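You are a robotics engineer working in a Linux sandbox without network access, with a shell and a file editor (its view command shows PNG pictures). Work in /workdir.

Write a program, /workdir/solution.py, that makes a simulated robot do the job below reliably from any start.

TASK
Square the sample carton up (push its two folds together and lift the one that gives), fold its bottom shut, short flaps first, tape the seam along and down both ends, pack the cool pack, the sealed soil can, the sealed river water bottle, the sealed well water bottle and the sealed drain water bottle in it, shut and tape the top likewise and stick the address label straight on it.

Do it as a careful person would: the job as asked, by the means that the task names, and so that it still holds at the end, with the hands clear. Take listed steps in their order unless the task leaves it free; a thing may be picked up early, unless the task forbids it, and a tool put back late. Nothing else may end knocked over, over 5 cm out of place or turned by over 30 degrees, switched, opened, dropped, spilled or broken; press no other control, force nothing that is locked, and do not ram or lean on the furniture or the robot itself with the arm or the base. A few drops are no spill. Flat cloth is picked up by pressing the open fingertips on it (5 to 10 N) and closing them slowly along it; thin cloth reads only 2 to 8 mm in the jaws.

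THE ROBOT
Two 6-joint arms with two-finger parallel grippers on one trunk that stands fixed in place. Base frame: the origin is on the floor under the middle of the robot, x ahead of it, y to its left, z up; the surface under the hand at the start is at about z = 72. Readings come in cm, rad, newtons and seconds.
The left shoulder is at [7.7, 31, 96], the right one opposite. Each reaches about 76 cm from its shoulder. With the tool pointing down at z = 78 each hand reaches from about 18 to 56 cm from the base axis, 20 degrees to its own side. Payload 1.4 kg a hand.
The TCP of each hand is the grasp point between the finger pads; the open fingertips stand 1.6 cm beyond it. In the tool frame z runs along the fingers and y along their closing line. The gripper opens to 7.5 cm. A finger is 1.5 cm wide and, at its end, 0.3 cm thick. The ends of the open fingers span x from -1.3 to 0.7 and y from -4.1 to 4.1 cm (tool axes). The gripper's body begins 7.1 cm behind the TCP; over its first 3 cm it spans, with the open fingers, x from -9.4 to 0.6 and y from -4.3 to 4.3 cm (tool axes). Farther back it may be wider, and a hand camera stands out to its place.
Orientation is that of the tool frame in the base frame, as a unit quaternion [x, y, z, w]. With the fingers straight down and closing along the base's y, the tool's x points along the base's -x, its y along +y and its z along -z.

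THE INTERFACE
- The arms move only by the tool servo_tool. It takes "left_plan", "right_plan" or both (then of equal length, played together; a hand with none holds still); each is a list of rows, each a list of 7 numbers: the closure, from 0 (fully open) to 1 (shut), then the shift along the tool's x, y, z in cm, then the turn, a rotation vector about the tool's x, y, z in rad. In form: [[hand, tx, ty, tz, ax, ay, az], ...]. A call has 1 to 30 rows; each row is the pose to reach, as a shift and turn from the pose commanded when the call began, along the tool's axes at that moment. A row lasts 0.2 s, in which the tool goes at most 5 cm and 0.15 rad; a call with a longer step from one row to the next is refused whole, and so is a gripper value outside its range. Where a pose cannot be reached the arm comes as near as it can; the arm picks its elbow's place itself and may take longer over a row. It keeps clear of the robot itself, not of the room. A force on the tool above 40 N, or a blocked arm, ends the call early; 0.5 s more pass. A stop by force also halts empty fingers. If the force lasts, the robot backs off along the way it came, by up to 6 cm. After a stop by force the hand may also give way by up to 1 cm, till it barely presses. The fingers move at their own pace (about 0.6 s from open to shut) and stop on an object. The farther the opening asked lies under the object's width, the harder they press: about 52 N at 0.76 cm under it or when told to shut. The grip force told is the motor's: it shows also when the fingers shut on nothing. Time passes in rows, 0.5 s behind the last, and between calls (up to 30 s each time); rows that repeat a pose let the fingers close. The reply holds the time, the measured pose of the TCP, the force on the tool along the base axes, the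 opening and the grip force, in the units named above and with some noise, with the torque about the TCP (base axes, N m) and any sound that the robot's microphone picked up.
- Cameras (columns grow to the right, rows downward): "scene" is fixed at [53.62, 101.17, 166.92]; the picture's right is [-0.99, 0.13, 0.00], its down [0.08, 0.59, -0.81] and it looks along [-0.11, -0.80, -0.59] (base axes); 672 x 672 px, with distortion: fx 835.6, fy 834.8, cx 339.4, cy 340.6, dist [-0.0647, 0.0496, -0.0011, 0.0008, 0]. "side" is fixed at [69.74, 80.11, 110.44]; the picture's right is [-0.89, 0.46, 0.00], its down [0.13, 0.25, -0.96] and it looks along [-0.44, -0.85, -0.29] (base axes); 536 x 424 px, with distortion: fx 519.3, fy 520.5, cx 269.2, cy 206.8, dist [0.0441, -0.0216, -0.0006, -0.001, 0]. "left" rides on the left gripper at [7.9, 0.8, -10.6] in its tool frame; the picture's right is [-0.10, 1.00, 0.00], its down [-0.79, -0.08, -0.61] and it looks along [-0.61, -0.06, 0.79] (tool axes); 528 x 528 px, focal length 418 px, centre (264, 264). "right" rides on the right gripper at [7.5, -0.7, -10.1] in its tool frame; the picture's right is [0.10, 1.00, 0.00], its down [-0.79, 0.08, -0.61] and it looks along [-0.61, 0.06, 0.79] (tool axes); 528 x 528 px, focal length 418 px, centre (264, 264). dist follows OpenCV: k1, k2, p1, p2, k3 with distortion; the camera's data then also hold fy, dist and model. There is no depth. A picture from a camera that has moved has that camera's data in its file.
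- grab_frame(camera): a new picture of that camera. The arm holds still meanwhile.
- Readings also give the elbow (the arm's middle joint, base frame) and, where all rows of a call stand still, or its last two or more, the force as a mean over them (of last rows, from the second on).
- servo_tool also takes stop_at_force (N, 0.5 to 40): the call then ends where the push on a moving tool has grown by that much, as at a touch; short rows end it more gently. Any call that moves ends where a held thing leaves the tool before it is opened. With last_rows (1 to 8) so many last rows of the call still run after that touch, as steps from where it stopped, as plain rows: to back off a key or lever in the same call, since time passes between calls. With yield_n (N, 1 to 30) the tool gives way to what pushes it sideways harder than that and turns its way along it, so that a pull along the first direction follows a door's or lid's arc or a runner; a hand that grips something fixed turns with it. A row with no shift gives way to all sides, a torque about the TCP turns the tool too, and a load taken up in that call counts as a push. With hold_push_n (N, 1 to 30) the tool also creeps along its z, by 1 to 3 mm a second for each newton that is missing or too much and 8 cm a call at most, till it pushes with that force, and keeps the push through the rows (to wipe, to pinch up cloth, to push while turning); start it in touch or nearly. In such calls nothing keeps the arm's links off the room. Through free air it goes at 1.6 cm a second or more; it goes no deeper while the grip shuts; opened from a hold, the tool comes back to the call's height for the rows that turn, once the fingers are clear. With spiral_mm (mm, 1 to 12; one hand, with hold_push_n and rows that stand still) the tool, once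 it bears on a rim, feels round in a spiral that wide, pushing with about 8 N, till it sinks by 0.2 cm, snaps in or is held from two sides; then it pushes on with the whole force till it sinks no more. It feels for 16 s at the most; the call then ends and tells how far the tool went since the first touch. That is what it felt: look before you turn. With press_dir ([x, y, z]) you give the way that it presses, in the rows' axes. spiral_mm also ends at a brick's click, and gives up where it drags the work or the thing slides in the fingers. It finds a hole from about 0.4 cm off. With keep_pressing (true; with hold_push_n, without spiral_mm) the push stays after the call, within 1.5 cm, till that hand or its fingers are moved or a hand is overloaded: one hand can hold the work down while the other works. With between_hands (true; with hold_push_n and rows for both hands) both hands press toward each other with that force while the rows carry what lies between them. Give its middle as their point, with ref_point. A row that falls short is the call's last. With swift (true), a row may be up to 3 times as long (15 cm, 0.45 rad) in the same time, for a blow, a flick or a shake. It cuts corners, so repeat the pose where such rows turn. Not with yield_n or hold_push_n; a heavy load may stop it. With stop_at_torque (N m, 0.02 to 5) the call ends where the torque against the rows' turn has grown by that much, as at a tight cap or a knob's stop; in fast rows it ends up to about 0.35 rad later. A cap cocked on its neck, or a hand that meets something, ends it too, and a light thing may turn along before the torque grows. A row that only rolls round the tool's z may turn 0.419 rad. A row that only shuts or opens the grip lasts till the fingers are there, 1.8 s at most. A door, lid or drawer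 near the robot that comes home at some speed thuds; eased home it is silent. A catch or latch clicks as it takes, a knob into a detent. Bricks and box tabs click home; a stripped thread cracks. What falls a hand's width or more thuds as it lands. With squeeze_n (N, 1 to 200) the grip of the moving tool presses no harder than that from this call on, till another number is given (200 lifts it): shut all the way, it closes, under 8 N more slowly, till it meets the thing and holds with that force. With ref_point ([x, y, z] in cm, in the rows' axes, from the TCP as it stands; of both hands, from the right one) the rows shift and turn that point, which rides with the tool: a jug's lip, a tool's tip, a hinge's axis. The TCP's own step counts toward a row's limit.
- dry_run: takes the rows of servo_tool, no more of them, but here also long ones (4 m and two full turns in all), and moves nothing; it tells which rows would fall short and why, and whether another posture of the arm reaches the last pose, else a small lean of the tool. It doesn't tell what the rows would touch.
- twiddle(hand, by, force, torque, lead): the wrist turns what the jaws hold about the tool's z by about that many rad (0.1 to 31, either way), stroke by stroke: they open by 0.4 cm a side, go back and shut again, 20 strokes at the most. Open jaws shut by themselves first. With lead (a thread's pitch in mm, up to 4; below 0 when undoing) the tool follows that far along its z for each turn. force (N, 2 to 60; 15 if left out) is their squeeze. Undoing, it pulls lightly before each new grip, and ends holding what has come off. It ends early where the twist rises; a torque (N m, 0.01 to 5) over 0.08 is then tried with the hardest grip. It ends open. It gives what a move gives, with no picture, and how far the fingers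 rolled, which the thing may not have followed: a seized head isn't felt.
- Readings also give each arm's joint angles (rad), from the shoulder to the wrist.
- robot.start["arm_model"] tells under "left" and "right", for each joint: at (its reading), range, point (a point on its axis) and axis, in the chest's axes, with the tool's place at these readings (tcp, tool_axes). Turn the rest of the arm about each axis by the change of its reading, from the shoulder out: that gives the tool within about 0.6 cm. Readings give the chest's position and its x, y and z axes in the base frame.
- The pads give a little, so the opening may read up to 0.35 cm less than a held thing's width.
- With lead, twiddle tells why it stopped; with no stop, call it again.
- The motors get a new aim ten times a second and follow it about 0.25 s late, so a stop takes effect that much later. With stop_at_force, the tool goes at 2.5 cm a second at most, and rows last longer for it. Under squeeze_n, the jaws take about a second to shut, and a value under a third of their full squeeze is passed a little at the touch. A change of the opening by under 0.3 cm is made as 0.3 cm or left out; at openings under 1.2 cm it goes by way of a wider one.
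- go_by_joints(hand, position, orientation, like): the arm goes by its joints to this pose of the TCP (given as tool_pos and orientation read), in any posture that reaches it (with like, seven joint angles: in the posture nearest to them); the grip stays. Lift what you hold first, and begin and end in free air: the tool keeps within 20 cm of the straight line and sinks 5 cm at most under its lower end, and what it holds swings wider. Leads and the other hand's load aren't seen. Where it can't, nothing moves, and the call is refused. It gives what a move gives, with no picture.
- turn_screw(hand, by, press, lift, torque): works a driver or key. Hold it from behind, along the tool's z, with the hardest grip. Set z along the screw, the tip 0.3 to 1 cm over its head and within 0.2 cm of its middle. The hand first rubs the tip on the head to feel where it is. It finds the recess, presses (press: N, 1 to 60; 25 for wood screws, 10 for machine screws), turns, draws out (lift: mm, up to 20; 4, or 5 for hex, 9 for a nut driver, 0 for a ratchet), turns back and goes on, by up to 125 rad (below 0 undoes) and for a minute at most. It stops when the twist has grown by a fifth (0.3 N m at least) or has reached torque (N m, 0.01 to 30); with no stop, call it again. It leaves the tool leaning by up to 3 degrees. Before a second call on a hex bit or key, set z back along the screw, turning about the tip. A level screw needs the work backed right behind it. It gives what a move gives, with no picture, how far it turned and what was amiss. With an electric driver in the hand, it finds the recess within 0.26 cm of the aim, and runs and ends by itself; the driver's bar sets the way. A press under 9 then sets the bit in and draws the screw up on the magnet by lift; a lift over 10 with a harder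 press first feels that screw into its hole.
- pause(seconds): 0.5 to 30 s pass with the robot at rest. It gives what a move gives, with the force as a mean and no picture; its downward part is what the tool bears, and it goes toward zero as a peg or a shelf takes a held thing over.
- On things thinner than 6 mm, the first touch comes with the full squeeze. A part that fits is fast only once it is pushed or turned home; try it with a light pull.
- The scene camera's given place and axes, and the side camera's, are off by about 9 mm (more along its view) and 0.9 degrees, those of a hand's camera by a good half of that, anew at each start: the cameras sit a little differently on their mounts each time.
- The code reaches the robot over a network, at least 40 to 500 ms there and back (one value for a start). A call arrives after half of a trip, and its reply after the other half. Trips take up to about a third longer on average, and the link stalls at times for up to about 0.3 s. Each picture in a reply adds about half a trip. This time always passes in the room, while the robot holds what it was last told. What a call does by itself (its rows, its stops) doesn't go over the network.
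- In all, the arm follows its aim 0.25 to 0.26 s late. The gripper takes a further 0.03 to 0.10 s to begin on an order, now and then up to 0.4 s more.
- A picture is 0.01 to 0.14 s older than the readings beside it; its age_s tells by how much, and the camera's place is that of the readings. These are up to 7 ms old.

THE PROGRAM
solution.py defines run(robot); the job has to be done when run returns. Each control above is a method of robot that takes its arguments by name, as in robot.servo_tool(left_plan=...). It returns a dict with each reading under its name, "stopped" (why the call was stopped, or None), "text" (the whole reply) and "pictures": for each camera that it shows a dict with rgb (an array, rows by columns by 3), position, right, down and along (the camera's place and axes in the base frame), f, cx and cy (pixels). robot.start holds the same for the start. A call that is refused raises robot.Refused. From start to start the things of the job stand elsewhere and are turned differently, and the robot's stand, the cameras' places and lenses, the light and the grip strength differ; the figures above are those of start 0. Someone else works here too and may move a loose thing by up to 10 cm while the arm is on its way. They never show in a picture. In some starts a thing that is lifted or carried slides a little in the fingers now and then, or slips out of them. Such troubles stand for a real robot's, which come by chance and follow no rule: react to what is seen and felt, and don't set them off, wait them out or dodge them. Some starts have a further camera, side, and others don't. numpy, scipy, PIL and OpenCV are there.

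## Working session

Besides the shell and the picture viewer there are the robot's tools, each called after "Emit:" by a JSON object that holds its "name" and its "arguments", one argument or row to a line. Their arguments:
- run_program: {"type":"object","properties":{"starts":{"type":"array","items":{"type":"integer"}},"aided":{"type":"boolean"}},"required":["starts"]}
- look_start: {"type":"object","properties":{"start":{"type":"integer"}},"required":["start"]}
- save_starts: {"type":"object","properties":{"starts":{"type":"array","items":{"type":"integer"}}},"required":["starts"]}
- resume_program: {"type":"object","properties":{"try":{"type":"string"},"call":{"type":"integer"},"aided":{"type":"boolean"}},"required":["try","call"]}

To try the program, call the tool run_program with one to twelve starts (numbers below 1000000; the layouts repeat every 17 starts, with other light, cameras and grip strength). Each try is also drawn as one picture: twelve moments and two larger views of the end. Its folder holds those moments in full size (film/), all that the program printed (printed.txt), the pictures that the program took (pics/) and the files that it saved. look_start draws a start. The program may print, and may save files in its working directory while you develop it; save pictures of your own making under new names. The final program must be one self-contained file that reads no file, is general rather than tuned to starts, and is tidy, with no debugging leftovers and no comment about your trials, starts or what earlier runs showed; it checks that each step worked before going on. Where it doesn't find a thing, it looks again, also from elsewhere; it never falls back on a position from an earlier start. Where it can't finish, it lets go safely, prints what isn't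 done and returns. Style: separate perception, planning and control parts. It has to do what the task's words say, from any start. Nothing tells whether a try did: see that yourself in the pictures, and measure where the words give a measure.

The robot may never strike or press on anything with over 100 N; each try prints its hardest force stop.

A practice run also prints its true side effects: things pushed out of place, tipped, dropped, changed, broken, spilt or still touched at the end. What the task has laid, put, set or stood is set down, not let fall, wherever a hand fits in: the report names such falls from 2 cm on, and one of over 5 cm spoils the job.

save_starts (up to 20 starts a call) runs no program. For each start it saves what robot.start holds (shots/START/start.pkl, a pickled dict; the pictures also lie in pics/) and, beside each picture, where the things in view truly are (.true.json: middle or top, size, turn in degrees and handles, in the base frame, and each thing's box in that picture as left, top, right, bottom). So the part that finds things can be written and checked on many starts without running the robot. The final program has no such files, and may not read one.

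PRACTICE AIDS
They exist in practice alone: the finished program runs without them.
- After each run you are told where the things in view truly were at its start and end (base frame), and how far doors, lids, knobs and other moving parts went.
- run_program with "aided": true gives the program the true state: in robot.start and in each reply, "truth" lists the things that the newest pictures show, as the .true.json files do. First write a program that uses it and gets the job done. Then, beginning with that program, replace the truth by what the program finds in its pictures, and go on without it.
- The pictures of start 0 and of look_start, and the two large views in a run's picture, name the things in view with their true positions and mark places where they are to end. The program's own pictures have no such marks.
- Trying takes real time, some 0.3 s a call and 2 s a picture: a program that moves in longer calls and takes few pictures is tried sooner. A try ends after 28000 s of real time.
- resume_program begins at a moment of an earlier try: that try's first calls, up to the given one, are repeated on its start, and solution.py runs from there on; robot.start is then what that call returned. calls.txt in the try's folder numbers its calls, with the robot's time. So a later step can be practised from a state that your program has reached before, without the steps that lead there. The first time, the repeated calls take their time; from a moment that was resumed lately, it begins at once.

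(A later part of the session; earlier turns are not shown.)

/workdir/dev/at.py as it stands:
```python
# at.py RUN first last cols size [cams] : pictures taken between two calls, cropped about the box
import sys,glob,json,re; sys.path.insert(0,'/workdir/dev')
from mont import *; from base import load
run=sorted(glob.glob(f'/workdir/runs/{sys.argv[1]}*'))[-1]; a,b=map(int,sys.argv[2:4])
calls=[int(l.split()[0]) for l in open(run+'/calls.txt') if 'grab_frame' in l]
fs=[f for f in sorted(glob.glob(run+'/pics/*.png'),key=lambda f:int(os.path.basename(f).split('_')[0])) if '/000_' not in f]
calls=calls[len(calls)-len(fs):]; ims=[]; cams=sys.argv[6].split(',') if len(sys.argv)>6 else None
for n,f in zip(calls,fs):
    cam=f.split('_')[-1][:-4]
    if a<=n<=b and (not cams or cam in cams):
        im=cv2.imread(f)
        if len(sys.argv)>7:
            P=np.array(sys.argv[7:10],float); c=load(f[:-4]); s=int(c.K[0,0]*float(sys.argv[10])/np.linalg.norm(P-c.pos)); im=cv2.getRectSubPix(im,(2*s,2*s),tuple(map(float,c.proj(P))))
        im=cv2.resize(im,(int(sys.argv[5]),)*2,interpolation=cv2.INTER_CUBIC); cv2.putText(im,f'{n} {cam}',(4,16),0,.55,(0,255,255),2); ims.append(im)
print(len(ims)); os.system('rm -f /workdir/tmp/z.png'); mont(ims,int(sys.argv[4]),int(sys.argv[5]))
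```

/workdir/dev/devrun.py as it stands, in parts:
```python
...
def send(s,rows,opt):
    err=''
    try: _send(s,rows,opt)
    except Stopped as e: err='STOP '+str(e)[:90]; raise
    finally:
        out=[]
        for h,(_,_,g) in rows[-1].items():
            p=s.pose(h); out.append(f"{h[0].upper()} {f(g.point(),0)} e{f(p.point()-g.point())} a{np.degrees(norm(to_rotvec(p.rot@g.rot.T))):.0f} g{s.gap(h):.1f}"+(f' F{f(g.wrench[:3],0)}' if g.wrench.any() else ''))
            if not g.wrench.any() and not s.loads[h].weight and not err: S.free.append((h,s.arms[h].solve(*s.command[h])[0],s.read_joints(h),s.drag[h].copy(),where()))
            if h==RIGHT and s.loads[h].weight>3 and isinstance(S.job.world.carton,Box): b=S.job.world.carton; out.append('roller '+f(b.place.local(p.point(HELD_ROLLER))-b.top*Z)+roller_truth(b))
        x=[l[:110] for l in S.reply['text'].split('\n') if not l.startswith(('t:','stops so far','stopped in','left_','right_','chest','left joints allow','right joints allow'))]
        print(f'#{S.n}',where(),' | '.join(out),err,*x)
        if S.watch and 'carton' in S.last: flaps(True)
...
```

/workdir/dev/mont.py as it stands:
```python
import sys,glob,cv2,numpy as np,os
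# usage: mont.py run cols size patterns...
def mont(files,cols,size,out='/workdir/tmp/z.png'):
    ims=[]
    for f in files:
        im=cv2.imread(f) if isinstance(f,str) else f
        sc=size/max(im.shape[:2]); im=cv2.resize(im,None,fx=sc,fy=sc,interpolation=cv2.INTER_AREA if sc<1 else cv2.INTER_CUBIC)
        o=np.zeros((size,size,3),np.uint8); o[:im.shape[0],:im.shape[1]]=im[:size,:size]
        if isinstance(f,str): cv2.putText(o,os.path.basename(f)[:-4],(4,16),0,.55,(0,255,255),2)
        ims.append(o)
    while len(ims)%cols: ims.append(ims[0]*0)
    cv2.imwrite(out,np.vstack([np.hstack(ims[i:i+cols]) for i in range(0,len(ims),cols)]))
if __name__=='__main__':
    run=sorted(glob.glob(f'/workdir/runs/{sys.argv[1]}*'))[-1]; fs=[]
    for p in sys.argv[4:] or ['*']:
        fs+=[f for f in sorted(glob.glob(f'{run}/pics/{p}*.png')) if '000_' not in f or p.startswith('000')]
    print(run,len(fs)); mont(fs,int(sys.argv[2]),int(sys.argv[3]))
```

View /workdir/runs/122_start4/ends12.png

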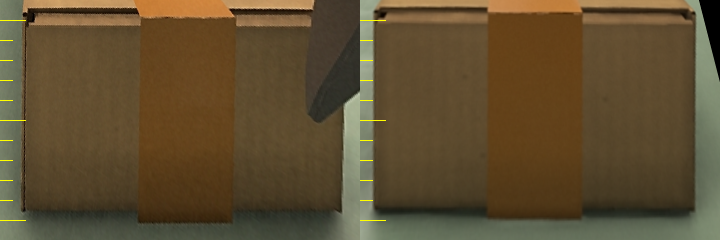

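```bash
cd /workdir; python3 -c "
import cv2; im=cv2.imread('runs/122_start4/film.png'); cv2.imwrite('tmp/z.png',im[600:])"; grep -v "look_at\|park\|descend" runs/122_start4/log.txt | sed -n '/take_gun/,$p' | sed 's/ a[0-9] g2.2//; s/roll:[0-9]* R//' | cut -c1-130 | head -130
```

```text
#609 take_gun:2942 R 1,-52,86 e0.3,-0.2,0.2 | roller 26.0,-38.5,5.7  head pan, tilt: [0.047, 1.072]
#610 tape_seam:3041 R 39,-48,124 e-0.1,0.2,-0.4 | roller 23.2,-10.9,23.4  head pan, tilt: [0.047, 1.072]
#611 tape_seam:3041 R 51,-30,97 e-0.3,0.1,-0.3 | roller 16.6,-0.5,-5.0  head pan, tilt: [0.047, 1.072]
#612  50,-28,97 e-0.2,0.0,-0.4 | roller 13.9,-0.4,-5.0  head pan, tilt: [0.047, 1.072]
#613  49,-27,97 e0.0,-0.2,-0.0 F-3,5,0 | roller 13.4,0.2,-4.7  head pan, tilt: [0.047, 1.072] heard: rip
#614  49,-27,97 e-0.1,0.0,-0.3 F-3,5,0 | roller 13.4,-0.0,-4.6  head pan, tilt: [0.047, 1.072]
#615  49,-27,99 e-0.1,-0.1,-0.4 F-3,5,0 | roller 13.4,-0.1,-3.0  head pan, tilt: [0.047, 1.072] heard: rip
#616  49,-27,101 e-0.1,-0.1,-0.6 F-3,5,0 | roller 13.4,-0.1,-1.6  head pan, tilt: [0.047, 1.072] heard: rip
#617  49,-27,101 e-0.1,-0.0,-0.4 F-1,3,0 | roller 13.3,-0.0,-0.6  head pan, tilt: [0.047, 1.072]
#618  50,-27,102 e-0.3,0.6,-0.3 F-1,2,0 | roller 12.1,0.3,0.5  head pan, tilt: [0.047, 1.072]
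#619  49,-27,103 e-0.7,1.1,-0.7 F-1,2,0 | roller 10.9,-0.2,0.7  head pan, tilt: [0.047, 1.072]
#620  48,-25,103 e-0.3,0.2,-0.6 F0,0,-8 | roller 10.4,-0.4,0.7  head pan, tilt: [0.047, 1.072] heard: rip
#621  48,-23,102 e-0.1,-0.0,-0.0 F-0,1,-8 | roller 9.4,0.2,0.6  head pan, tilt: [0.047, 1.072] heard: rip
#622  47,-22,102 e0.0,-0.0,0.0 F-0,1,-8 | roller 8.1,0.3,0.7  head pan, tilt: [0.047, 1.072]
#623  46,-21,102 e0.0,-0.0,-0.0 F-0,1,-8 | roller 6.6,0.2,0.6  head pan, tilt: [0.047, 1.072] heard: rip
#624  45,-20,102 e-0.0,-0.0,0.0 F-0,1,-8 | roller 5.1,-0.0,0.7  head pan, tilt: [0.047, 1.072] heard: rip
#625  45,-18,102 e0.0,-0.0,0.0 F-0,1,-8 | roller 3.6,0.0,0.7  head pan, tilt: [0.047, 1.072] heard: rip
#626  45,-18,102 e-0.0,0.0,0.1 F0,0,-10 | roller 3.5,-0.0,0.7  head pan, tilt: [0.047, 1.072]
#627 tape_seam:3045 L 44,-10,84 e0.0,0.2,0.1 a0 g0.0  head pan, tilt: [0.047, 1.072]
#628 tape_seam:3046 L 44,-10,82 e0.1,0.1,0.5 a1 g0.0 F0,0,-3  head pan, tilt: [0.047, 1.072]
#629 bear_down:731 L 44,-10,82 e0.2,-0.0,0.5 a1 g0.0 F0,0,-12  head pan, tilt: [0.047, 1.072]
#630  45,-18,102 e-0.0,-0.1,0.0 F0,0,-8 | roller 3.6,-0.1,0.7  head pan, tilt: [0.047, 1.072]
#631  43,-15,102 e0.1,-0.2,0.0 F0,0,-8 | roller 2.6,-0.1,0.7  head pan, tilt: [0.047, 1.072]
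#632  41,-12,102 e0.3,-0.4,-0.1 F0,0,-8 | roller 1.7,-0.1,0.7  head pan, tilt: [0.047, 1.072] heard: rip
#633  39,-8,101 e0.3,-0.5,-0.1 F0,0,-8 | roller 0.6,-0.2,0.8  head pan, tilt: [0.047, 1.072] heard: rip
#634  38,-5,100 e0.3,-0.6,-0.1 F0,0,-8 | roller -0.7,-0.1,0.9  head pan, tilt: [0.047, 1.072]
#635  36,-2,99 e0.2,-0.6,-0.1 F0,0,-8 | roller -2.1,-0.2,0.9  head pan, tilt: [0.047, 1.072] heard: rip
#636  35,1,97 e0.3,-0.8,-0.1 F0,0,-8 | roller -3.4,-0.2,1.0  head pan, tilt: [0.047, 1.072] heard: rip
#637  34,3,95 e0.3,-0.7,-0.2 F0,0,-8 | roller -4.7,-0.1,1.1  head pan, tilt: [0.047, 1.072]
#638  32,6,93 e0.2,-0.5,-0.1 F0,0,-8 | roller -6.4,-0.0,1.2  head pan, tilt: [0.047, 1.072] heard: rip
#639  31,8,91 e0.3,-0.6,-0.0 F0,0,-8 | roller -7.7,0.1,1.3  head pan, tilt: [0.047, 1.072] heard: rip
#640  30,9,90 e0.3,-0.4,0.2 F0,0,-8 | roller -9.3,0.2,1.3  head pan, tilt: [0.047, 1.072] heard: rip
#641  30,10,91 e-0.1,0.7,-0.3 F0,0,-6 | roller -12.5,1.1,-0.9  head pan, tilt: [0.047, 1.072]
#642  29,11,90 e0.1,0.0,-0.4 | roller -13.4,0.1,-2.6  head pan, tilt: [0.047, 1.072]
#643  29,11,90 e0.1,-0.6,-0.1 F3,-5,0 | roller -12.3,-0.7,-1.9  head pan, tilt: [0.047, 1.072]
#644  30,11,90 e-0.1,-0.2,-0.1 F3,-5,0 | roller -12.2,0.2,-2.0  head pan, tilt: [0.047, 1.072] heard: rip
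#645  30,10,91 e-0.0,0.1,-0.2 F3,-5,0 | roller -12.3,0.4,-3.0  head pan, tilt: [0.047, 1.072] heard: rip
#646  31,8,91 e0.0,0.1,-0.2 F3,-5,0 | roller -12.2,0.0,-4.2  head pan, tilt: [0.047, 1.072] heard: rip
#647  31,7,92 e-0.0,0.1,-0.2 F3,-5,0 | roller -12.2,0.1,-4.6  head pan, tilt: [0.047, 1.072]
#648  31,6,93 e0.1,0.1,-0.2 F3,-5,0 | roller -12.1,0.1,-4.7  head pan, tilt: [0.047, 1.072]
#649  32,5,93 e0.1,0.1,-0.2 F3,-5,0 | roller -12.1,0.1,-4.7  head pan, tilt: [0.047, 1.072]
#650  32,4,94 e0.2,0.1,-0.2 F3,-5,0 | roller -12.1,-0.0,-4.8  head pan, tilt: [0.047, 1.072] heard: snap
#651  31,7,94 e0.1,0.1,-0.1 | roller -15.3,0.1,-4.7  head pan, tilt: [0.047, 1.072]
#652 tape_seam:3052 L 44,-10,92 e-0.0,0.2,-0.4 a1 g0.0  head pan, tilt: [0.047, 1.072]
#654 tape_seam:3054 R 31,7,104 e0.0,0.3,-0.3 | roller -15.4,0.0,4.8  head pan, tilt: [0.047, 1.072]
#655 lay_gun:2956 R 43,-47,99 e-0.3,0.2,0.0 | roller 17.8,-15.9,-0.2  head pan, tilt: [0.047, 1.072]
#656 lay_gun:2956 R 1,-53,86 e-0.4,0.5,-0.1 | roller 25.4,-38.1,4.6  head pan, tilt: [0.047, 1.072]
#657 lay_gun:2956 R 1,-52,86 e-0.5,0.5,-0.1 | roller 25.2,-38.9,5.3  head pan, tilt: [0.047, 1.072]
#658 lay_gun:2956 R 1,-52,86 e0.0,0.1,-0.1 | roller 25.7,-38.6,5.3  head pan, tilt: [0.047, 1.072]
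#659 lay_gun:2957 R 1,-52,75 e0.2,0.2,0.1 | roller 25.8,-38.5,-5.1  head pan, tilt: [0.047, 1.072]
#660 lay_gun:2958 R 1,-52,72 e0.3,0.2,0.3 F0,0,-4 | roller 25.8,-38.4,-7.6  head pan, tilt: [0.047, 1.072]
#661 release_gun:2903 R 1,-52,72 e0.2,0.1,0.2 a0 g4.4  head pan, tilt: [0.047, 1.072]
#662 release_gun:2904 R 1,-52,80 e0.1,-0.0,0.1 a1 g4.4  head pan, tilt: [0.047, 1.072]
   box  [ 41.  -16.5 -61.2  90.   90.   85.1  90.1  89.3] err [-1.1  0.9  0.8  0.7  0.2 -5.   0.3 -0.6] (np.float64(0.962025316455
#668 ends:23 R 45,-32,87 e-0.2,0.1,-0.0 a0 g7.5  head pan, tilt: [0.047, 1.072]
#669 ends:23 R 47,-32,86 e-0.2,0.0,0.0 a1 g7.5  head pan, tilt: [0.047, 1.072]
#673 ends:23 L 33,2,85 e0.0,-0.1,0.1 a0 g7.5  head pan, tilt: [0.047, 1.072]
   off addre[-1.2  1.3  0.9]
== checkpoint 675 12 tape the top  cpu=5 t=1743
   find address label [ 68.   -1.4 233.3] err [-1.2  1.3  1.3] [0.69, 0.97]
#680 approach:2271 L 62,3,81 e0.0,-0.2,0.1 a0 g3.0  head pan, tilt: [0.047, 1.072]
#683 take_label:3149 L 62,3,81 e-0.1,-0.2,0.1 a0 g3.0  head pan, tilt: [0.047, 1.072]
#684 take_label:3149 L 65,1,79 e0.1,-0.1,0.5 a0 g3.0  head pan, tilt: [0.047, 1.072]
#685 take_label:3150 L 65,1,79 e-0.2,-0.2,-0.2 a1 g3.0  head pan, tilt: [0.047, 1.072]
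#686 take_label:3151 L 65,1,79 e0.0,-0.4,1.1 a2 g0.0  head pan, tilt: [0.047, 1.072]
#687 take_label:3152 L 59,6,93 e-0.2,0.1,-0.8 a1 g0.0  head pan, tilt: [0.047, 1.072]
(0, -90) -0.07361111044883728
   off addre[ 6.  -4.6 -0.7]
== checkpoint 689 13 take the label  cpu=0 t=1767
   box  [ 40.9 -16.5 -61.   90.   90.   90.   90.   90. ] err [-1.1  0.9  1.   0.6  0.2 -0.1  0.2  0.1] (np.float64(0.990171990171
#694 approach:2271 L 43,-14,95 e0.0,-0.1,-0.4 a0 g0.0  head pan, tilt: [0.047, 1.072]
#697 lay_label:3171 L 43,-14,89 e-0.1,-0.0,0.2 a0 g0.0  head pan, tilt: [0.047, 1.072]
#698 lay_label:3174 L 43,-12,87 e0.1,0.1,0.2 a0 g0.0  head pan, tilt: [0.047, 1.072]
#699 lay_label:3175 R 46,-18,88 e-0.1,0.1,-0.0 a1 g0.0  head pan, tilt: [0.047, 1.072]
#700 dab:3160 R 46,-18,84 e-0.2,0.1,0.0 a0 g0.0  head pan, tilt: [0.047, 1.072]
#701 dab:3161 R 46,-18,82 e-0.2,0.5,0.5 a1 g0.0 F0,0,-8  head pan, tilt: [0.047, 1.072]
#702 lay_label:3177 L 42,-11,84 e0.0,0.3,0.2 a0 g0.0 F-1,2,0  head pan, tilt: [0.047, 1.072]
#703 dab:3160 R 44,-15,84 e0.2,0.1,0.1 a1 g0.0  head pan, tilt: [0.047, 1.072]
#704 dab:3161 R 44,-15,82 e-0.1,0.2,0.5 a1 g0.0 F0,0,-13  head pan, tilt: [0.047, 1.072]
#705 lay_label:3179 L 42,-11,84 e-0.0,0.3,0.2 a0 g0.0  head pan, tilt: [0.047, 1.072]
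#706 lay_label:3180 L 42,-11,84 e0.0,0.3,0.2 a0 g1.0  head pan, tilt: [0.047, 1.072]
#707 lay_label:3181 L 40,-7,84 e-0.0,0.1,-0.2 a0 g1.0  head pan, tilt: [0.047, 1.072]
#708 lay_label:3182 L 40,-7,92 e0.0,0.1,-0.3 a1 g1.0 | R 44,-15,86 e-0.1,0.2,-0.4 a1 g0.0  head pan, tilt: [0.047, 1.072]
#710 stick_label:3190 R 44,-15,86 e0.0,0.0,-0.3 a1 g0.0  head pan, tilt: [0.047, 1.072]
#711 dab:3160 R 42,-11,84 e-0.1,-0.0,-0.0 a1 g0.0  head pan, tilt: [0.047, 1.072]
#712 dab:3161 R 42,-11,82 e0.1,0.2,0.4 a1 g0.0 F0,0,-10  head pan, tilt: [0.047, 1.072]
#713 dab:3160 R 44,-15,84 e0.0,0.2,-0.1 a0 g0.0  head pan, tilt: [0.047, 1.072]
#714 dab:3161 R 44,-15,82 e0.1,0.1,0.4 a1 g0.0 F0,0,-10  head pan, tilt: [0.047, 1.072]
#715 dab:3160 R 46,-18,84 e0.0,0.1,-0.0 a1 g0.0  head pan, tilt: [0.047, 1.072]
#716 dab:3161 R 46,-18,82 e0.1,0.2,0.4 a1 g0.0 F0,0,-10  head pan, tilt: [0.047, 1.072]
#717 stick_label:3193 R 46,-18,90 e-0.0,-0.0,-0.2 a1 g0.0  head pan, tilt: [0.047, 1.072]
{'name': 'address label', 'centre': [45.0, -14.9, 82.5], 'size': [7.6, 11.4, 0.0], 'yaw': -152.0, 'tilt': 0, 'foot_top_z': [82.5, 
   off addre[23.2 13.6 25.3]
== checkpoint 718 14 stick the label on  cpu=1 t=1851
   find tape gun [  4.9 -50.7 354.8] err [-0.1  0.5  1.8] [0.77, 0.65]
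#723 grasp_gun:2892 R 17,-56,81 e-0.2,0.3,0.0 a0 g4.6  head pan, tilt: [0.047, 1.072]
#729 grasp_gun:2896 R 18,-56,75 e-0.1,-0.0,-0.2 a0 g2.3  head pan, tilt: [0.047, 1.072]
#730 shift_gun:2909 R 15,-58,75 e-0.5,-0.3,-0.2 a1 g2.3  head pan, tilt: [0.047, 1.072]
#731 release_gun:2903 R 15,-58,75 e-0.4,-0.2,-0.1 a1 g4.6  head pan, tilt: [0.047, 1.072]
#732 release_gun:2904 R 15,-58,82 e-0.4,-0.2,-0.0 a1 g4.6  head pan, tilt: [0.047, 1.072]
   find tape gun [  6.4 -47.4 323.1] err [0.2 0.3 2.1] [0.79, 0.69]
   off addre[23.2 13.6 25.3]
== checkpoint 735 15 put the tape gun back  cpu=1 t=1884
#737 let_go:3237 L 37,51,111 e-0.2,0.2,0.4 a1 g1.0 | R 11,-49,94 e-0.3,0.3,-0.0 a0 g7.5  head pan, tilt: [0.047, 1.072]
#738 withdraw:2277 R 11,-49,94 e-0.3,0.3,0.0 a0 g7.5  head pan, tilt: [0.047, 1.072]
#739 withdraw:2277 L 37,51,111 e-0.2,0.2,0.5 a1 g2.6  head pan, tilt: [0.047, 1.072]
The carton is packed, taped and labelled.
== checkpoint 740 end t=1894
```

View /workdir/tmp/z.png

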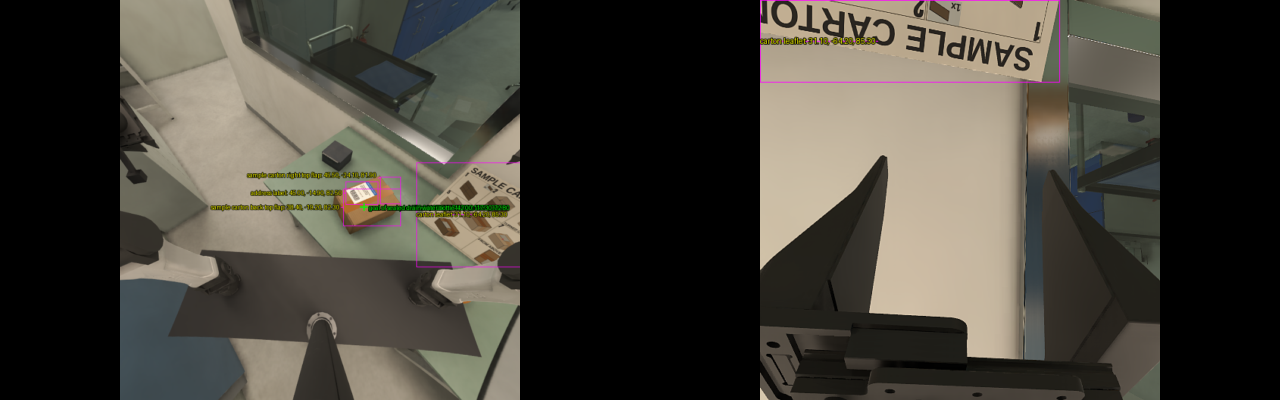

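```bash
cd /workdir; sed -i "s/'left joints allow','right joints allow'))/'left joints allow','right joints allow','head pan'))/" dev/devrun.py; for s in 4 7 14; do echo "--- $s"; sed -n '/checkpoint .* 3 square/,/checkpoint .* 4 stand/p' runs/109_start$s/log.txt | grep -v "look_at\|park\|withdraw\|let_go" | sed 's/head pan.*//' | cut -c1-170 | head -24; done
```

```text
--- 4
== checkpoint 158 3 square the carton up  cpu=2 t=402
#160 approach:2256 R 24,-14,94 e0.1,0.3,0.1 a0 g6.9  
#161 approach:2256 R 23,-15,92 e0.0,0.3,0.1 a1 g6.9  
#164 raise_by_flap:2676 R 42,-10,97 e0.1,0.1,-0.1 a1 g2.1  
   T [39.2, -4.3, 72.2] yaw -72 tilt 0 | Bw=128 Lw=52
#165 raise_by_flap:2676 R 44,-9,98 e0.0,0.1,-0.1 a0 g1.8  
#166 raise_by_flap:2677 R 44,-9,98 e0.1,0.1,-0.1 a1 g0.0  
Setback while trying to stand it up: the flap is not in the fingers
   box  [ 37.9  -3.4 -70.6  52.7   1.4   1.7  -0.3   9.1] err [-1.3  0.9  1.4  0.6  1.4  1.7 -0.3  9.1] (np.float64(0.9688473520249221), 2)
#178 approach:2256 R 27,-15,93 e0.0,0.3,0.2 a1 g6.9  
#179 approach:2256 R 28,-14,93 e-0.0,0.2,0.1 a0 g6.9  
#182 raise_by_flap:2676 R 46,-8,97 e-0.1,0.1,-0.2 a1 g2.3  
   T [44.8, -2.5, 80.1] yaw -69 tilt 39 |
#183 raise_by_flap:2676 R 48,-7,98 e0.0,0.0,-0.1 a1 g1.7  
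   T [45.4, -2.3, 80.9] yaw -69 tilt 43 |
#184 raise_by_flap:2677 R 48,-7,98 e0.6,0.3,0.5 a1 g0.3  
   T [44.4, -1.2, 82.0] yaw -72 tilt 51 | Bb=-7 Bt=-2 Bw=134 Ft=3 Lw=46
#185 raise_by_flap:2681 R 38,-17,97 e0.7,0.1,0.6 a2 g0.3  
   T [28.3, -11.5, 85.0] yaw -86 tilt 83 | Bb=7 Bw=127 Lw=53 Rb=-2
#186 raise_by_flap:2682 R 38,-17,97 e0.6,0.1,0.2 a1 g2.0  
   T [28.3, -11.5, 85.0] yaw -86 tilt 83 | Bb=2
#187 raise_by_flap:2684 R 42,-16,102 e0.1,-0.2,-0.0 a1 g3.5  
   T [30.0, -11.4, 85.1] yaw -87 tilt 90 |
   T [30.0, -11.4, 85.1] yaw -87 tilt 90 | Rw=53
--- 7
== checkpoint 112 3 square the carton up  cpu=2 t=274
#114 approach:2256 L 28,11,93 e-0.2,0.0,-0.3 a1 g6.9 
#115 approach:2256 L 30,3,92 e-0.3,0.2,-0.3 a0 g6.9 
#118 raise_by_flap:2676 L 48,-3,97 e-0.1,-0.1,0.0 a0 g2.2 
   T [48.5, 4.6, 72.2] yaw -104 tilt 0 |
#119 raise_by_flap:2676 L 50,-4,98 e-0.1,-0.0,-0.0 a0 g1.9 
#120 raise_by_flap:2677 L 50,-4,98 e-0.0,-0.1,-0.0 a0 g0.0 
Setback while trying to stand it up: the flap is not in the fingers
   box  [  48.2    4.7 -103.7   50.2    6.2    2.6    1.1    3.2] err [-0.3  0.1  0.3  1.5  6.2  2.6  1.1  3.2] (np.float64(0.8176943699731903), 2)
#131 approach:2256 L 29,7,91 e-0.3,0.0,-0.1 a0 g6.3 
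#132 approach:2256 L 33,1,92 e-0.2,0.0,0.1 a0 g6.3 
#135 raise_by_flap:2676 L 52,-4,97 e-0.5,-0.2,-0.1 a1 g1.3 
   T [52.2, 1.9, 80.0] yaw -97 tilt 36 | Bw=125 Lw=55 Rw=55
#136 raise_by_flap:2676 L 54,-4,97 e-0.2,-0.3,0.2 a0 g0.9 
   T [51.4, 1.5, 81.0] yaw -92 tilt 44 | Bb=-2
#137 raise_by_flap:2677 L 54,-4,97 e-0.0,-0.6,0.5 a1 g0.3 
   T [52.8, 3.1, 82.1] yaw -100 tilt 45 | Bt=2 Bw=128 Lw=52 Rw=52
#138 raise_by_flap:2681 L 38,-10,97 e-0.1,-0.2,0.5 a1 g0.3 
   T [25.7, -3.8, 86.0] yaw -75 tilt 81 | Bb=3 Bw=136 Lw=44 Rw=44
#139 raise_by_flap:2682 L 38,-10,97 e-0.1,-0.2,0.5 a1 g2.0 
   T [27.4, -1.6, 85.0] yaw -89 tilt 83 |
#140 raise_by_flap:2684 L 42,-9,102 e0.0,0.1,0.0 a0 g3.5 
   T [29.0, -1.6, 85.1] yaw -89 tilt 90 | Bw=133 Lw=47 Rw=47
   box  [ 35.9  -6.8 -89.3  47.6  17.2   3.2   4.6   3.4] err [ 0.8  0.1 -0.3 -0.1 17.3  1.7  4.6  3.3] (np.float64(0.9665653495440729), 2)
--- 14
== checkpoint 123 3 square the carton up  cpu=2 t=343
#125 approach:2256 R 28,-9,92 e-0.1,-0.2,-0.1 a0 g6.9 
#128 raise_by_flap:2676 R 47,-10,97 e-0.0,0.1,0.1 a0 g2.3 
   T [46.5, -2.9, 72.2] yaw -90 tilt 0 | Bw=129 Lw=51 Rw=51
#129 raise_by_flap:2676 R 49,-10,97 e-0.2,0.3,-0.0 a0 g1.9 
#130 raise_by_flap:2677 R 49,-10,97 e-0.0,0.2,0.0 a0 g0.0 
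Setback while trying to stand it up: the flap is not in the fingers
   box  [ 45.7  -2.7 -90.1  51.4  -1.2  -1.   -0.1  11.6] err [-0.8  0.2 -0.1  0.1 -1.2 -1.  -0.1 11.6] (np.float64(0.888283378746594), 2)
#142 approach:2256 R 32,-10,93 e-0.1,-0.1,-0.0 a0 g5.6 
#145 raise_by_flap:2676 R 52,-10,97 e-0.2,-0.1,-0.1 a1 g0.9 
   T [49.9, -3.1, 80.3] yaw -87 tilt 39 | Bw=125 Lw=55 Rw=55
#146 raise_by_flap:2676 R 54,-10,98 e-0.3,-0.1,-0.1 a1 g0.9 
   T [50.6, -3.1, 81.2] yaw -87 tilt 44 |
#147 raise_by_flap:2677 R 54,-10,98 e-0.2,-0.1,-0.1 a1 g0.3 
   T [50.7, -2.9, 81.3] yaw -88 tilt 45 | Bb=-3
#148 raise_by_flap:2681 R 38,-17,97 e-0.2,-0.1,-0.0 a1 g0.3 
   T [26.0, -11.9, 85.3] yaw -84 tilt 81 | Bb=2 Bw=121 Lw=59 Rw=59
#149 raise_by_flap:2682 R 38,-17,97 e-0.2,-0.1,-0.0 a0 g2.0 
   T [26.3, -11.5, 85.0] yaw -84 tilt 83 |
#150 raise_by_flap:2684 R 42,-16,102 e-0.0,-0.1,-0.1 a0 g3.5 
   T [28.0, -11.3, 85.1] yaw -84 tilt 90 |
   box  [ 34.5 -14.5 -84.3  59.3  -0.8  -0.2  -0.1   1.3] err [-0.9  0.1 -0.3 -0.8 -0.8 -1.7 -0.1  1.2] (np.float64(0.9896551724137931), 2)
   off river[-6.2  1.1  0. ]
== checkpoint 153 4 stand it up  cpu=2 t=419
```

```bash
cd /workdir; python3 dev/at.py 109_start14 119 153 4 330 scene 48 -10 76 30; cat src/g_layout.py; grep -n "^F \|off " runs/109_start14/log.txt | head -8 | cut -c1-200
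```

```text
8
# ---- where to work

DRIFT = -2.0                             # how far squaring up pushes the carton along its length
BERTH = 2.0                              # the further room that the moving carton gets from the items


def as_spheres(points, radius=0.0):
    return np.c_[points, np.full(len(points), radius)]


def room_for(spheres, solids):
    return float(clearance(spheres[:, :3], spheres[:, 3], solids))


def in_the_way(world, zone):
    return [item for item in world.items if room_for(zone, item.solids()) < 1.1]


def all_but_flap(box, side):
    return [panel for index, panel in enumerate(box.panels()) if index != 2 * SIDES.index(side) + 1]


def box_steps(box):
    """The motions at a standing box, each with what it has to keep clear of."""
    steps = [(motion, {}) for motion in (SKI_ON, *ROLL_LONG.values(), *SHUT_LONG.values())]
    steps += [(TAPE_SEAM, {'held': HELD_GUN.spheres})]
    for hand in HANDS:
        steps += [(FOLD_SHORT[hand], {'work': all_but_flap(box, END[hand])}), (BACK_WALL[hand], {'work': box.panels()})]
    return steps


def plan_holding(world, arms, work):
    """Where both hands can hold the tube square, near the work place, and how much room they have there."""
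    box, fixtures, floor = Box(HOME, 90), world.fixtures(), patch((-12, 12), (-8.4, 8.4), 3.0, 2.6)
    swings = grid((0, -8, -16, -24, -32), (0, -3))
    places = [work.moved(shift - HALF_LENGTH, yaw=swing).moved(HALF_LENGTH) for swing, shift in swings]
    rooms = np.min([motion.rate(arms[motion.hand], box, fixtures, places)[1]
                    for motion in (*HOLD_SQUARE.values(), FOLD_SHORT[LEFT])]
                   + [[min(world.table.inset(place.world(floor)).min() + 1, clearance(place.world(floor), 0.0, fixtures))
                       for place in places]], 0)
    best = (np.minimum(rooms, 2.5) + swings @ [0.03, 0.08]).argmax()
    return places[best], rooms[best]


def plan_work(world, arms):
    """Places for folding and taping, best first, each with its merit and the spheres it needs free."""
    fixtures = world.fixtures()
    foot, floor = patch((-12, 12), (-8.4, 8.4), 3.0, 2.6), patch((-12.5, 12.5), (-12.5, 9), 3.0, 2.6)
    places = [Place(*numbers) for numbers in grid(np.arange(38, 55, 2), np.arange(-28, 5, 2), (-38, -45, -52, -60))]
    places = [place for place in places if world.table.inset(place.world(floor)).min() > 0
              and clearance(place.world(floor), 0.0, fixtures) > 1.5
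              and clearance(place.world(foot), 0.0, world.gun.solids(world.gun_home)) > -0.8]
    box, rooms = Box(HOME, 90), np.full(len(places), 3.0)
    turning = [(motion, {'work': swing_of(box)}) for motion in TURN_OVER.values()]
    for subject, steps in ((box.upright(), [(REACH_IN, {})] + box_steps(box.upright())), (box, box_steps(box) + turning),
                           ((after_swing(HOME), box.upright()), [(RAISE_BOX[RIGHT], {})])):
        for motion, conditions in steps:
            if places:
                rooms = np.minimum(rooms, motion.rate(arms[motion.hand], subject, fixtures, places, **conditions)[1])
                places, rooms = [place for place, room in zip(places, rooms) if room > -1], rooms[rooms > -1]
    plans = []
    for place, room in zip(places, rooms):
        for taped in (box.at(place), box.at(place).upright()):
            room = min(room, PIN_DOWN.rate(arms[LEFT], taped, fixtures, other=taping_spheres(arms[RIGHT], taped))[1][0])
        holding, room_there = plan_holding(world, arms, place)
        room = min(room, room_there)
        zone = np.vstack([as_spheres(place.world(floor), BERTH), as_spheres(holding.world(foot), BERTH), TURN_OVER[LEFT].sweep(box.at(place), (0, 22, 0)),
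                          TURN_OVER[RIGHT].sweep(box.at(place), (50, 45, 30))])
        plans.append((min(room, 2) + 0.2 * room - 0.4 * len(in_the_way(world, zone)), place, zone))
    return sorted(plans, key=lambda plan: -plan[0])


def slide_path(world, goal):
    """Places for the flat carton on its way to a goal, or None."""
    start, outline = world.carton.place.moved(8), border((-19.6, 19.6), (-FLAT_SIDE, FLAT_SIDE), 0.6)
    end, best = goal.moved(8), (0.1, None)
    for early, bulge in itertools.product((1, 2, 0.5), (ZERO, 5 * start.v, -5 * start.v, -5 * start.u)):
        middles = [Place(*(start.toward(end, share).origin + 4 * share * (1 - share) * bulge)[:2],
                         start.toward(end, share ** early).yaw) for share in np.linspace(0, 1, 9)]
        rooms = clearance(np.array([middle.world(outline) for middle in middles]), 0.0, world.fixtures() + TRUNK)
        room = min(1.5, (rooms + np.linspace(1, 0, 9) ** 4)[1:].min())
        if room > best[0] + 0.2 and world.table.inset(np.array([middle.origin for middle in middles])).min() > 5:
            best = room, [middle.moved(-8) for middle in middles]
    return best[1]


def plan_slide(world, arms, places, solids):
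    """The ways of two fingertips, far apart, that press on the flat carton and lead it through these places."""
    spots = grid(np.arange(-9, 27, 7), (-10.5, 0, 10.5), [1.0])
    tips, styles = np.stack([place.world(spots) for place in places], 1), grid((0, 30, -30), (70, 55), (0, 60, -60))
    spot, rooms, rots, spheres = np.arange(len(spots)).repeat(3), {}, {}, {}
    for hand, arm in arms.items():
        head, dip, roll = styles.T[:, None, :, None]
        rot = aim(bearing(tips - arm.base)[:, None] + head, dip, roll)
        room = ease(arm, (tips[:, None] - rot @ TIP)[:, :, ::2], rot[:, :, ::2], 0, solids).min(-1)
        merit = np.minimum(room, 3) - np.linspace(0, 0.3, len(styles))
        style = (merit.reshape(len(spots), 3, -1).argmax(-1) + np.arange(3) * len(styles) // 3).ravel()
        rots[hand], rooms[hand] = rot[spot, style], np.minimum(room[spot, style], world.table.inset(tips).min(1)[spot])
        spheres[hand] = arm.spheres(arm.solve(tips[spot] - rots[hand] @ TIP, rots[hand])[0][:, ::4])
    room, span = np.minimum(rooms[LEFT][:, None], rooms[RIGHT]), norm(spots[spot][:, None] - spots[spot])
    left, right = np.nonzero((room > 0.3) & (span > 12))
    room = np.minimum(room[left, right], separation(spheres[LEFT][left], WIDE_RADII, spheres[RIGHT][right], WIDE_RADII).min(-1) - 2)
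    if not np.any(room > 0.3):
        return None
    best = np.where(room > 0.3, np.minimum(room, 2.5) + np.minimum(span[left, right], 26) / 6, 0).argmax()
    return {hand: [Target.tip(tip, rot, 0) for tip, rot in zip(tips[spot[index]], rots[hand][index])]
            for hand, index in ((LEFT, left[best]), (RIGHT, right[best]))}


def tube_sweep(lying, standing):
    """Points of the tube on its way from lying to standing."""
    corners = lying.place.local(np.vstack(lying.pieces())) - FLAT_SIDE * Y
    corners = np.vstack([corners, (corners[:, None] + corners[::5]).reshape(-1, 3)[::7] / 2])
    stages = [(lying, 0, 0), (lying, 24, 0)] + carry_stages(lying, standing)
    return np.vstack([box.place.world(corners @ spin(0, math.radians(tilt)) + FLAT_SIDE * Y)
                      for box, tilt, _ in stages + [(stages[-1][0], 90, 0)]])


def plan_raising(arms, lying, place, solids):
    """How to stand the lying tube up at a place: the room, the hand, its style and the standing tube."""
    best = (-np.inf,)
    for twist in (0, -15, 12, -30):
        standing = Box(place.moved(yaw=twist), lying.shear)
        room = min(3, clearance(tube_sweep(lying, standing), 0.0, solids + TRUNK) + 1,
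                   *(Motion(hand, lambda box: [pinch_end(box, hand).opened(5).backed(off) for off in (0, PINCH_HOVER)])
                     .rate(arms[hand], standing, solids)[1][0] for hand in HANDS))
        for hand in HANDS:
            (style,), (ease_of_arm,) = RAISE_BOX[hand].rate(arms[hand], (lying, standing), solids)
            if min(room, ease_of_arm) > best[0] + 0.2:
                best = min(room, ease_of_arm), hand, style, standing
    return best


def raising_zone(lying, hand, style, standing):
    return np.vstack([as_spheres(tube_sweep(lying, standing), BERTH), FORK_FLAP[hand].sweep(lying, style)])


def plan_squaring(world, arms, work, zone):
    """The place for squaring the carton up, with its merit and all spheres that have to be free."""
    fixtures, sheet = world.fixtures(), patch(FLAT_ENDS, (-FLAT_SIDE, FLAT_SIDE), 0.6, 3.0)
    tips = np.array([[FLAT_ENDS[0] - 3, 0, 0], [FLAT_ENDS[1] + 3, 0, 0], [0, FLAT_SIDE, 0]])
    places = [world.carton.place] + [Place(*numbers).moved(-8) for numbers in grid(
        np.arange(28, 54, 1.5), np.arange(-32, 16, 2), np.arange(-135, -44, 6))]
    places = [place for place in places if world.table.inset(place.world(tips)).min() > 2
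              and world.table.inset(place.world(sheet)).min() > -6 and place.world(sheet)[:, 0].min() > 16.7
              and clearance(place.world(sheet), 0.0, fixtures) > 1]
    if not places:
        return None
    ratings = [motion.rate(arms[motion.hand], HOME, fixtures, places) for motion in (STOP_FOLD, LIFT_FOLD)]
    rooms = np.minimum(np.minimum(ratings[0][1], ratings[1][1]), np.maximum(
        *(FORK_FLAP[hand].rate(arms[hand], Box(HOME.moved(DRIFT), TUBE_SHEAR, True), fixtures, places)[1] for hand in HANDS)))

    def merit(place, room, spheres):
        return (min(room, 2) + 0.2 * min(room, 3) - 0.4 * len(in_the_way(world, spheres))
                - place.distance(work) / 60 + 0.4 * (place is world.carton.place))

    plans = []
    for index in np.flatnonzero(rooms > 0.3):
        place = places[index]
        spheres = np.vstack([zone, as_spheres(place.moved(DRIFT).world(sheet), BERTH), STOP_FOLD.sweep(place, ratings[0][0][index]),
                             LIFT_FOLD.sweep(place, ratings[1][0][index])])
        plans.append((merit(place, rooms[index], spheres), place, rooms[index], spheres))
    best, (holding, _) = None, plan_holding(world, arms, work)
    for bound, place, room, spheres in sorted(plans, key=lambda plan: -plan[0])[:40]:
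        if best and best[0] >= bound:
            break
        lying = Box(place.moved(DRIFT), TUBE_SHEAR, True)
        raising, hand, style, standing = plan_raising(arms, lying, holding, fixtures)
        path = slide_path(world, place) if raising > 0.3 else None
        if path and plan_slide(world, arms, path[:5], fixtures) and plan_slide(world, arms, path[4:], fixtures):
            spheres = np.vstack([spheres, raising_zone(lying, hand, style, standing),
                                 *(as_spheres(stop.world(sheet), BERTH / 2) for stop in path[1:])])
            if not best or merit(place, min(room, raising), spheres) > best[0]:
                best = merit(place, min(room, raising), spheres), place, spheres
    return best


def plan_layout(world, arms):
    """Where to square up, where to work, and the spheres that the items have to be clear of."""
    tried, best = [], None
    for merit, work, zone in plan_work(world, arms):
        if len(tried) < (2 if best else 6) and all(work.distance(other) > 4 for other in tried):
            tried.append(work)
            squaring = plan_squaring(world, arms, work, zone)
            if squaring and (not best or merit + squaring[0] > best[0]):
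                best = merit + squaring[0], squaring[1], work, squaring[2]
    if not best:
        raise Setback('no room to work in')
    return best[1:]




def plan_labelling(world, arms):
    """The dip at the feeder and the hold on the label that leave the most room, there and at the box."""
    box, feeder = world.carton, world.feeder

    def way(_, dip, hold):
        return peel_label(feeder.place, dip, *hold) + lay_label(box, *hold)

    motion = Motion(LEFT, way, (28, 20, 36), LABEL_HOLDS)
    (style,), (room,) = motion.rate(arms[LEFT], None, world.solids(box, feeder), work=box.solids() + feeder.solids())
    return style, room
66:F [ 40. -12. -93.] W [ 42. -16. -60.] gun [ 11.4 -51.3 353.4] [ 14.9 -47.7 326.3]
137:   off river[-6.2  1.1  0. ]
280:   off river[2.8 5.3 0. ]
320:   off river[2.8 5.3 0. ]
486:   off tape [-36.2 -29.9  63.4] river[2.8 5.3 0. ]
```

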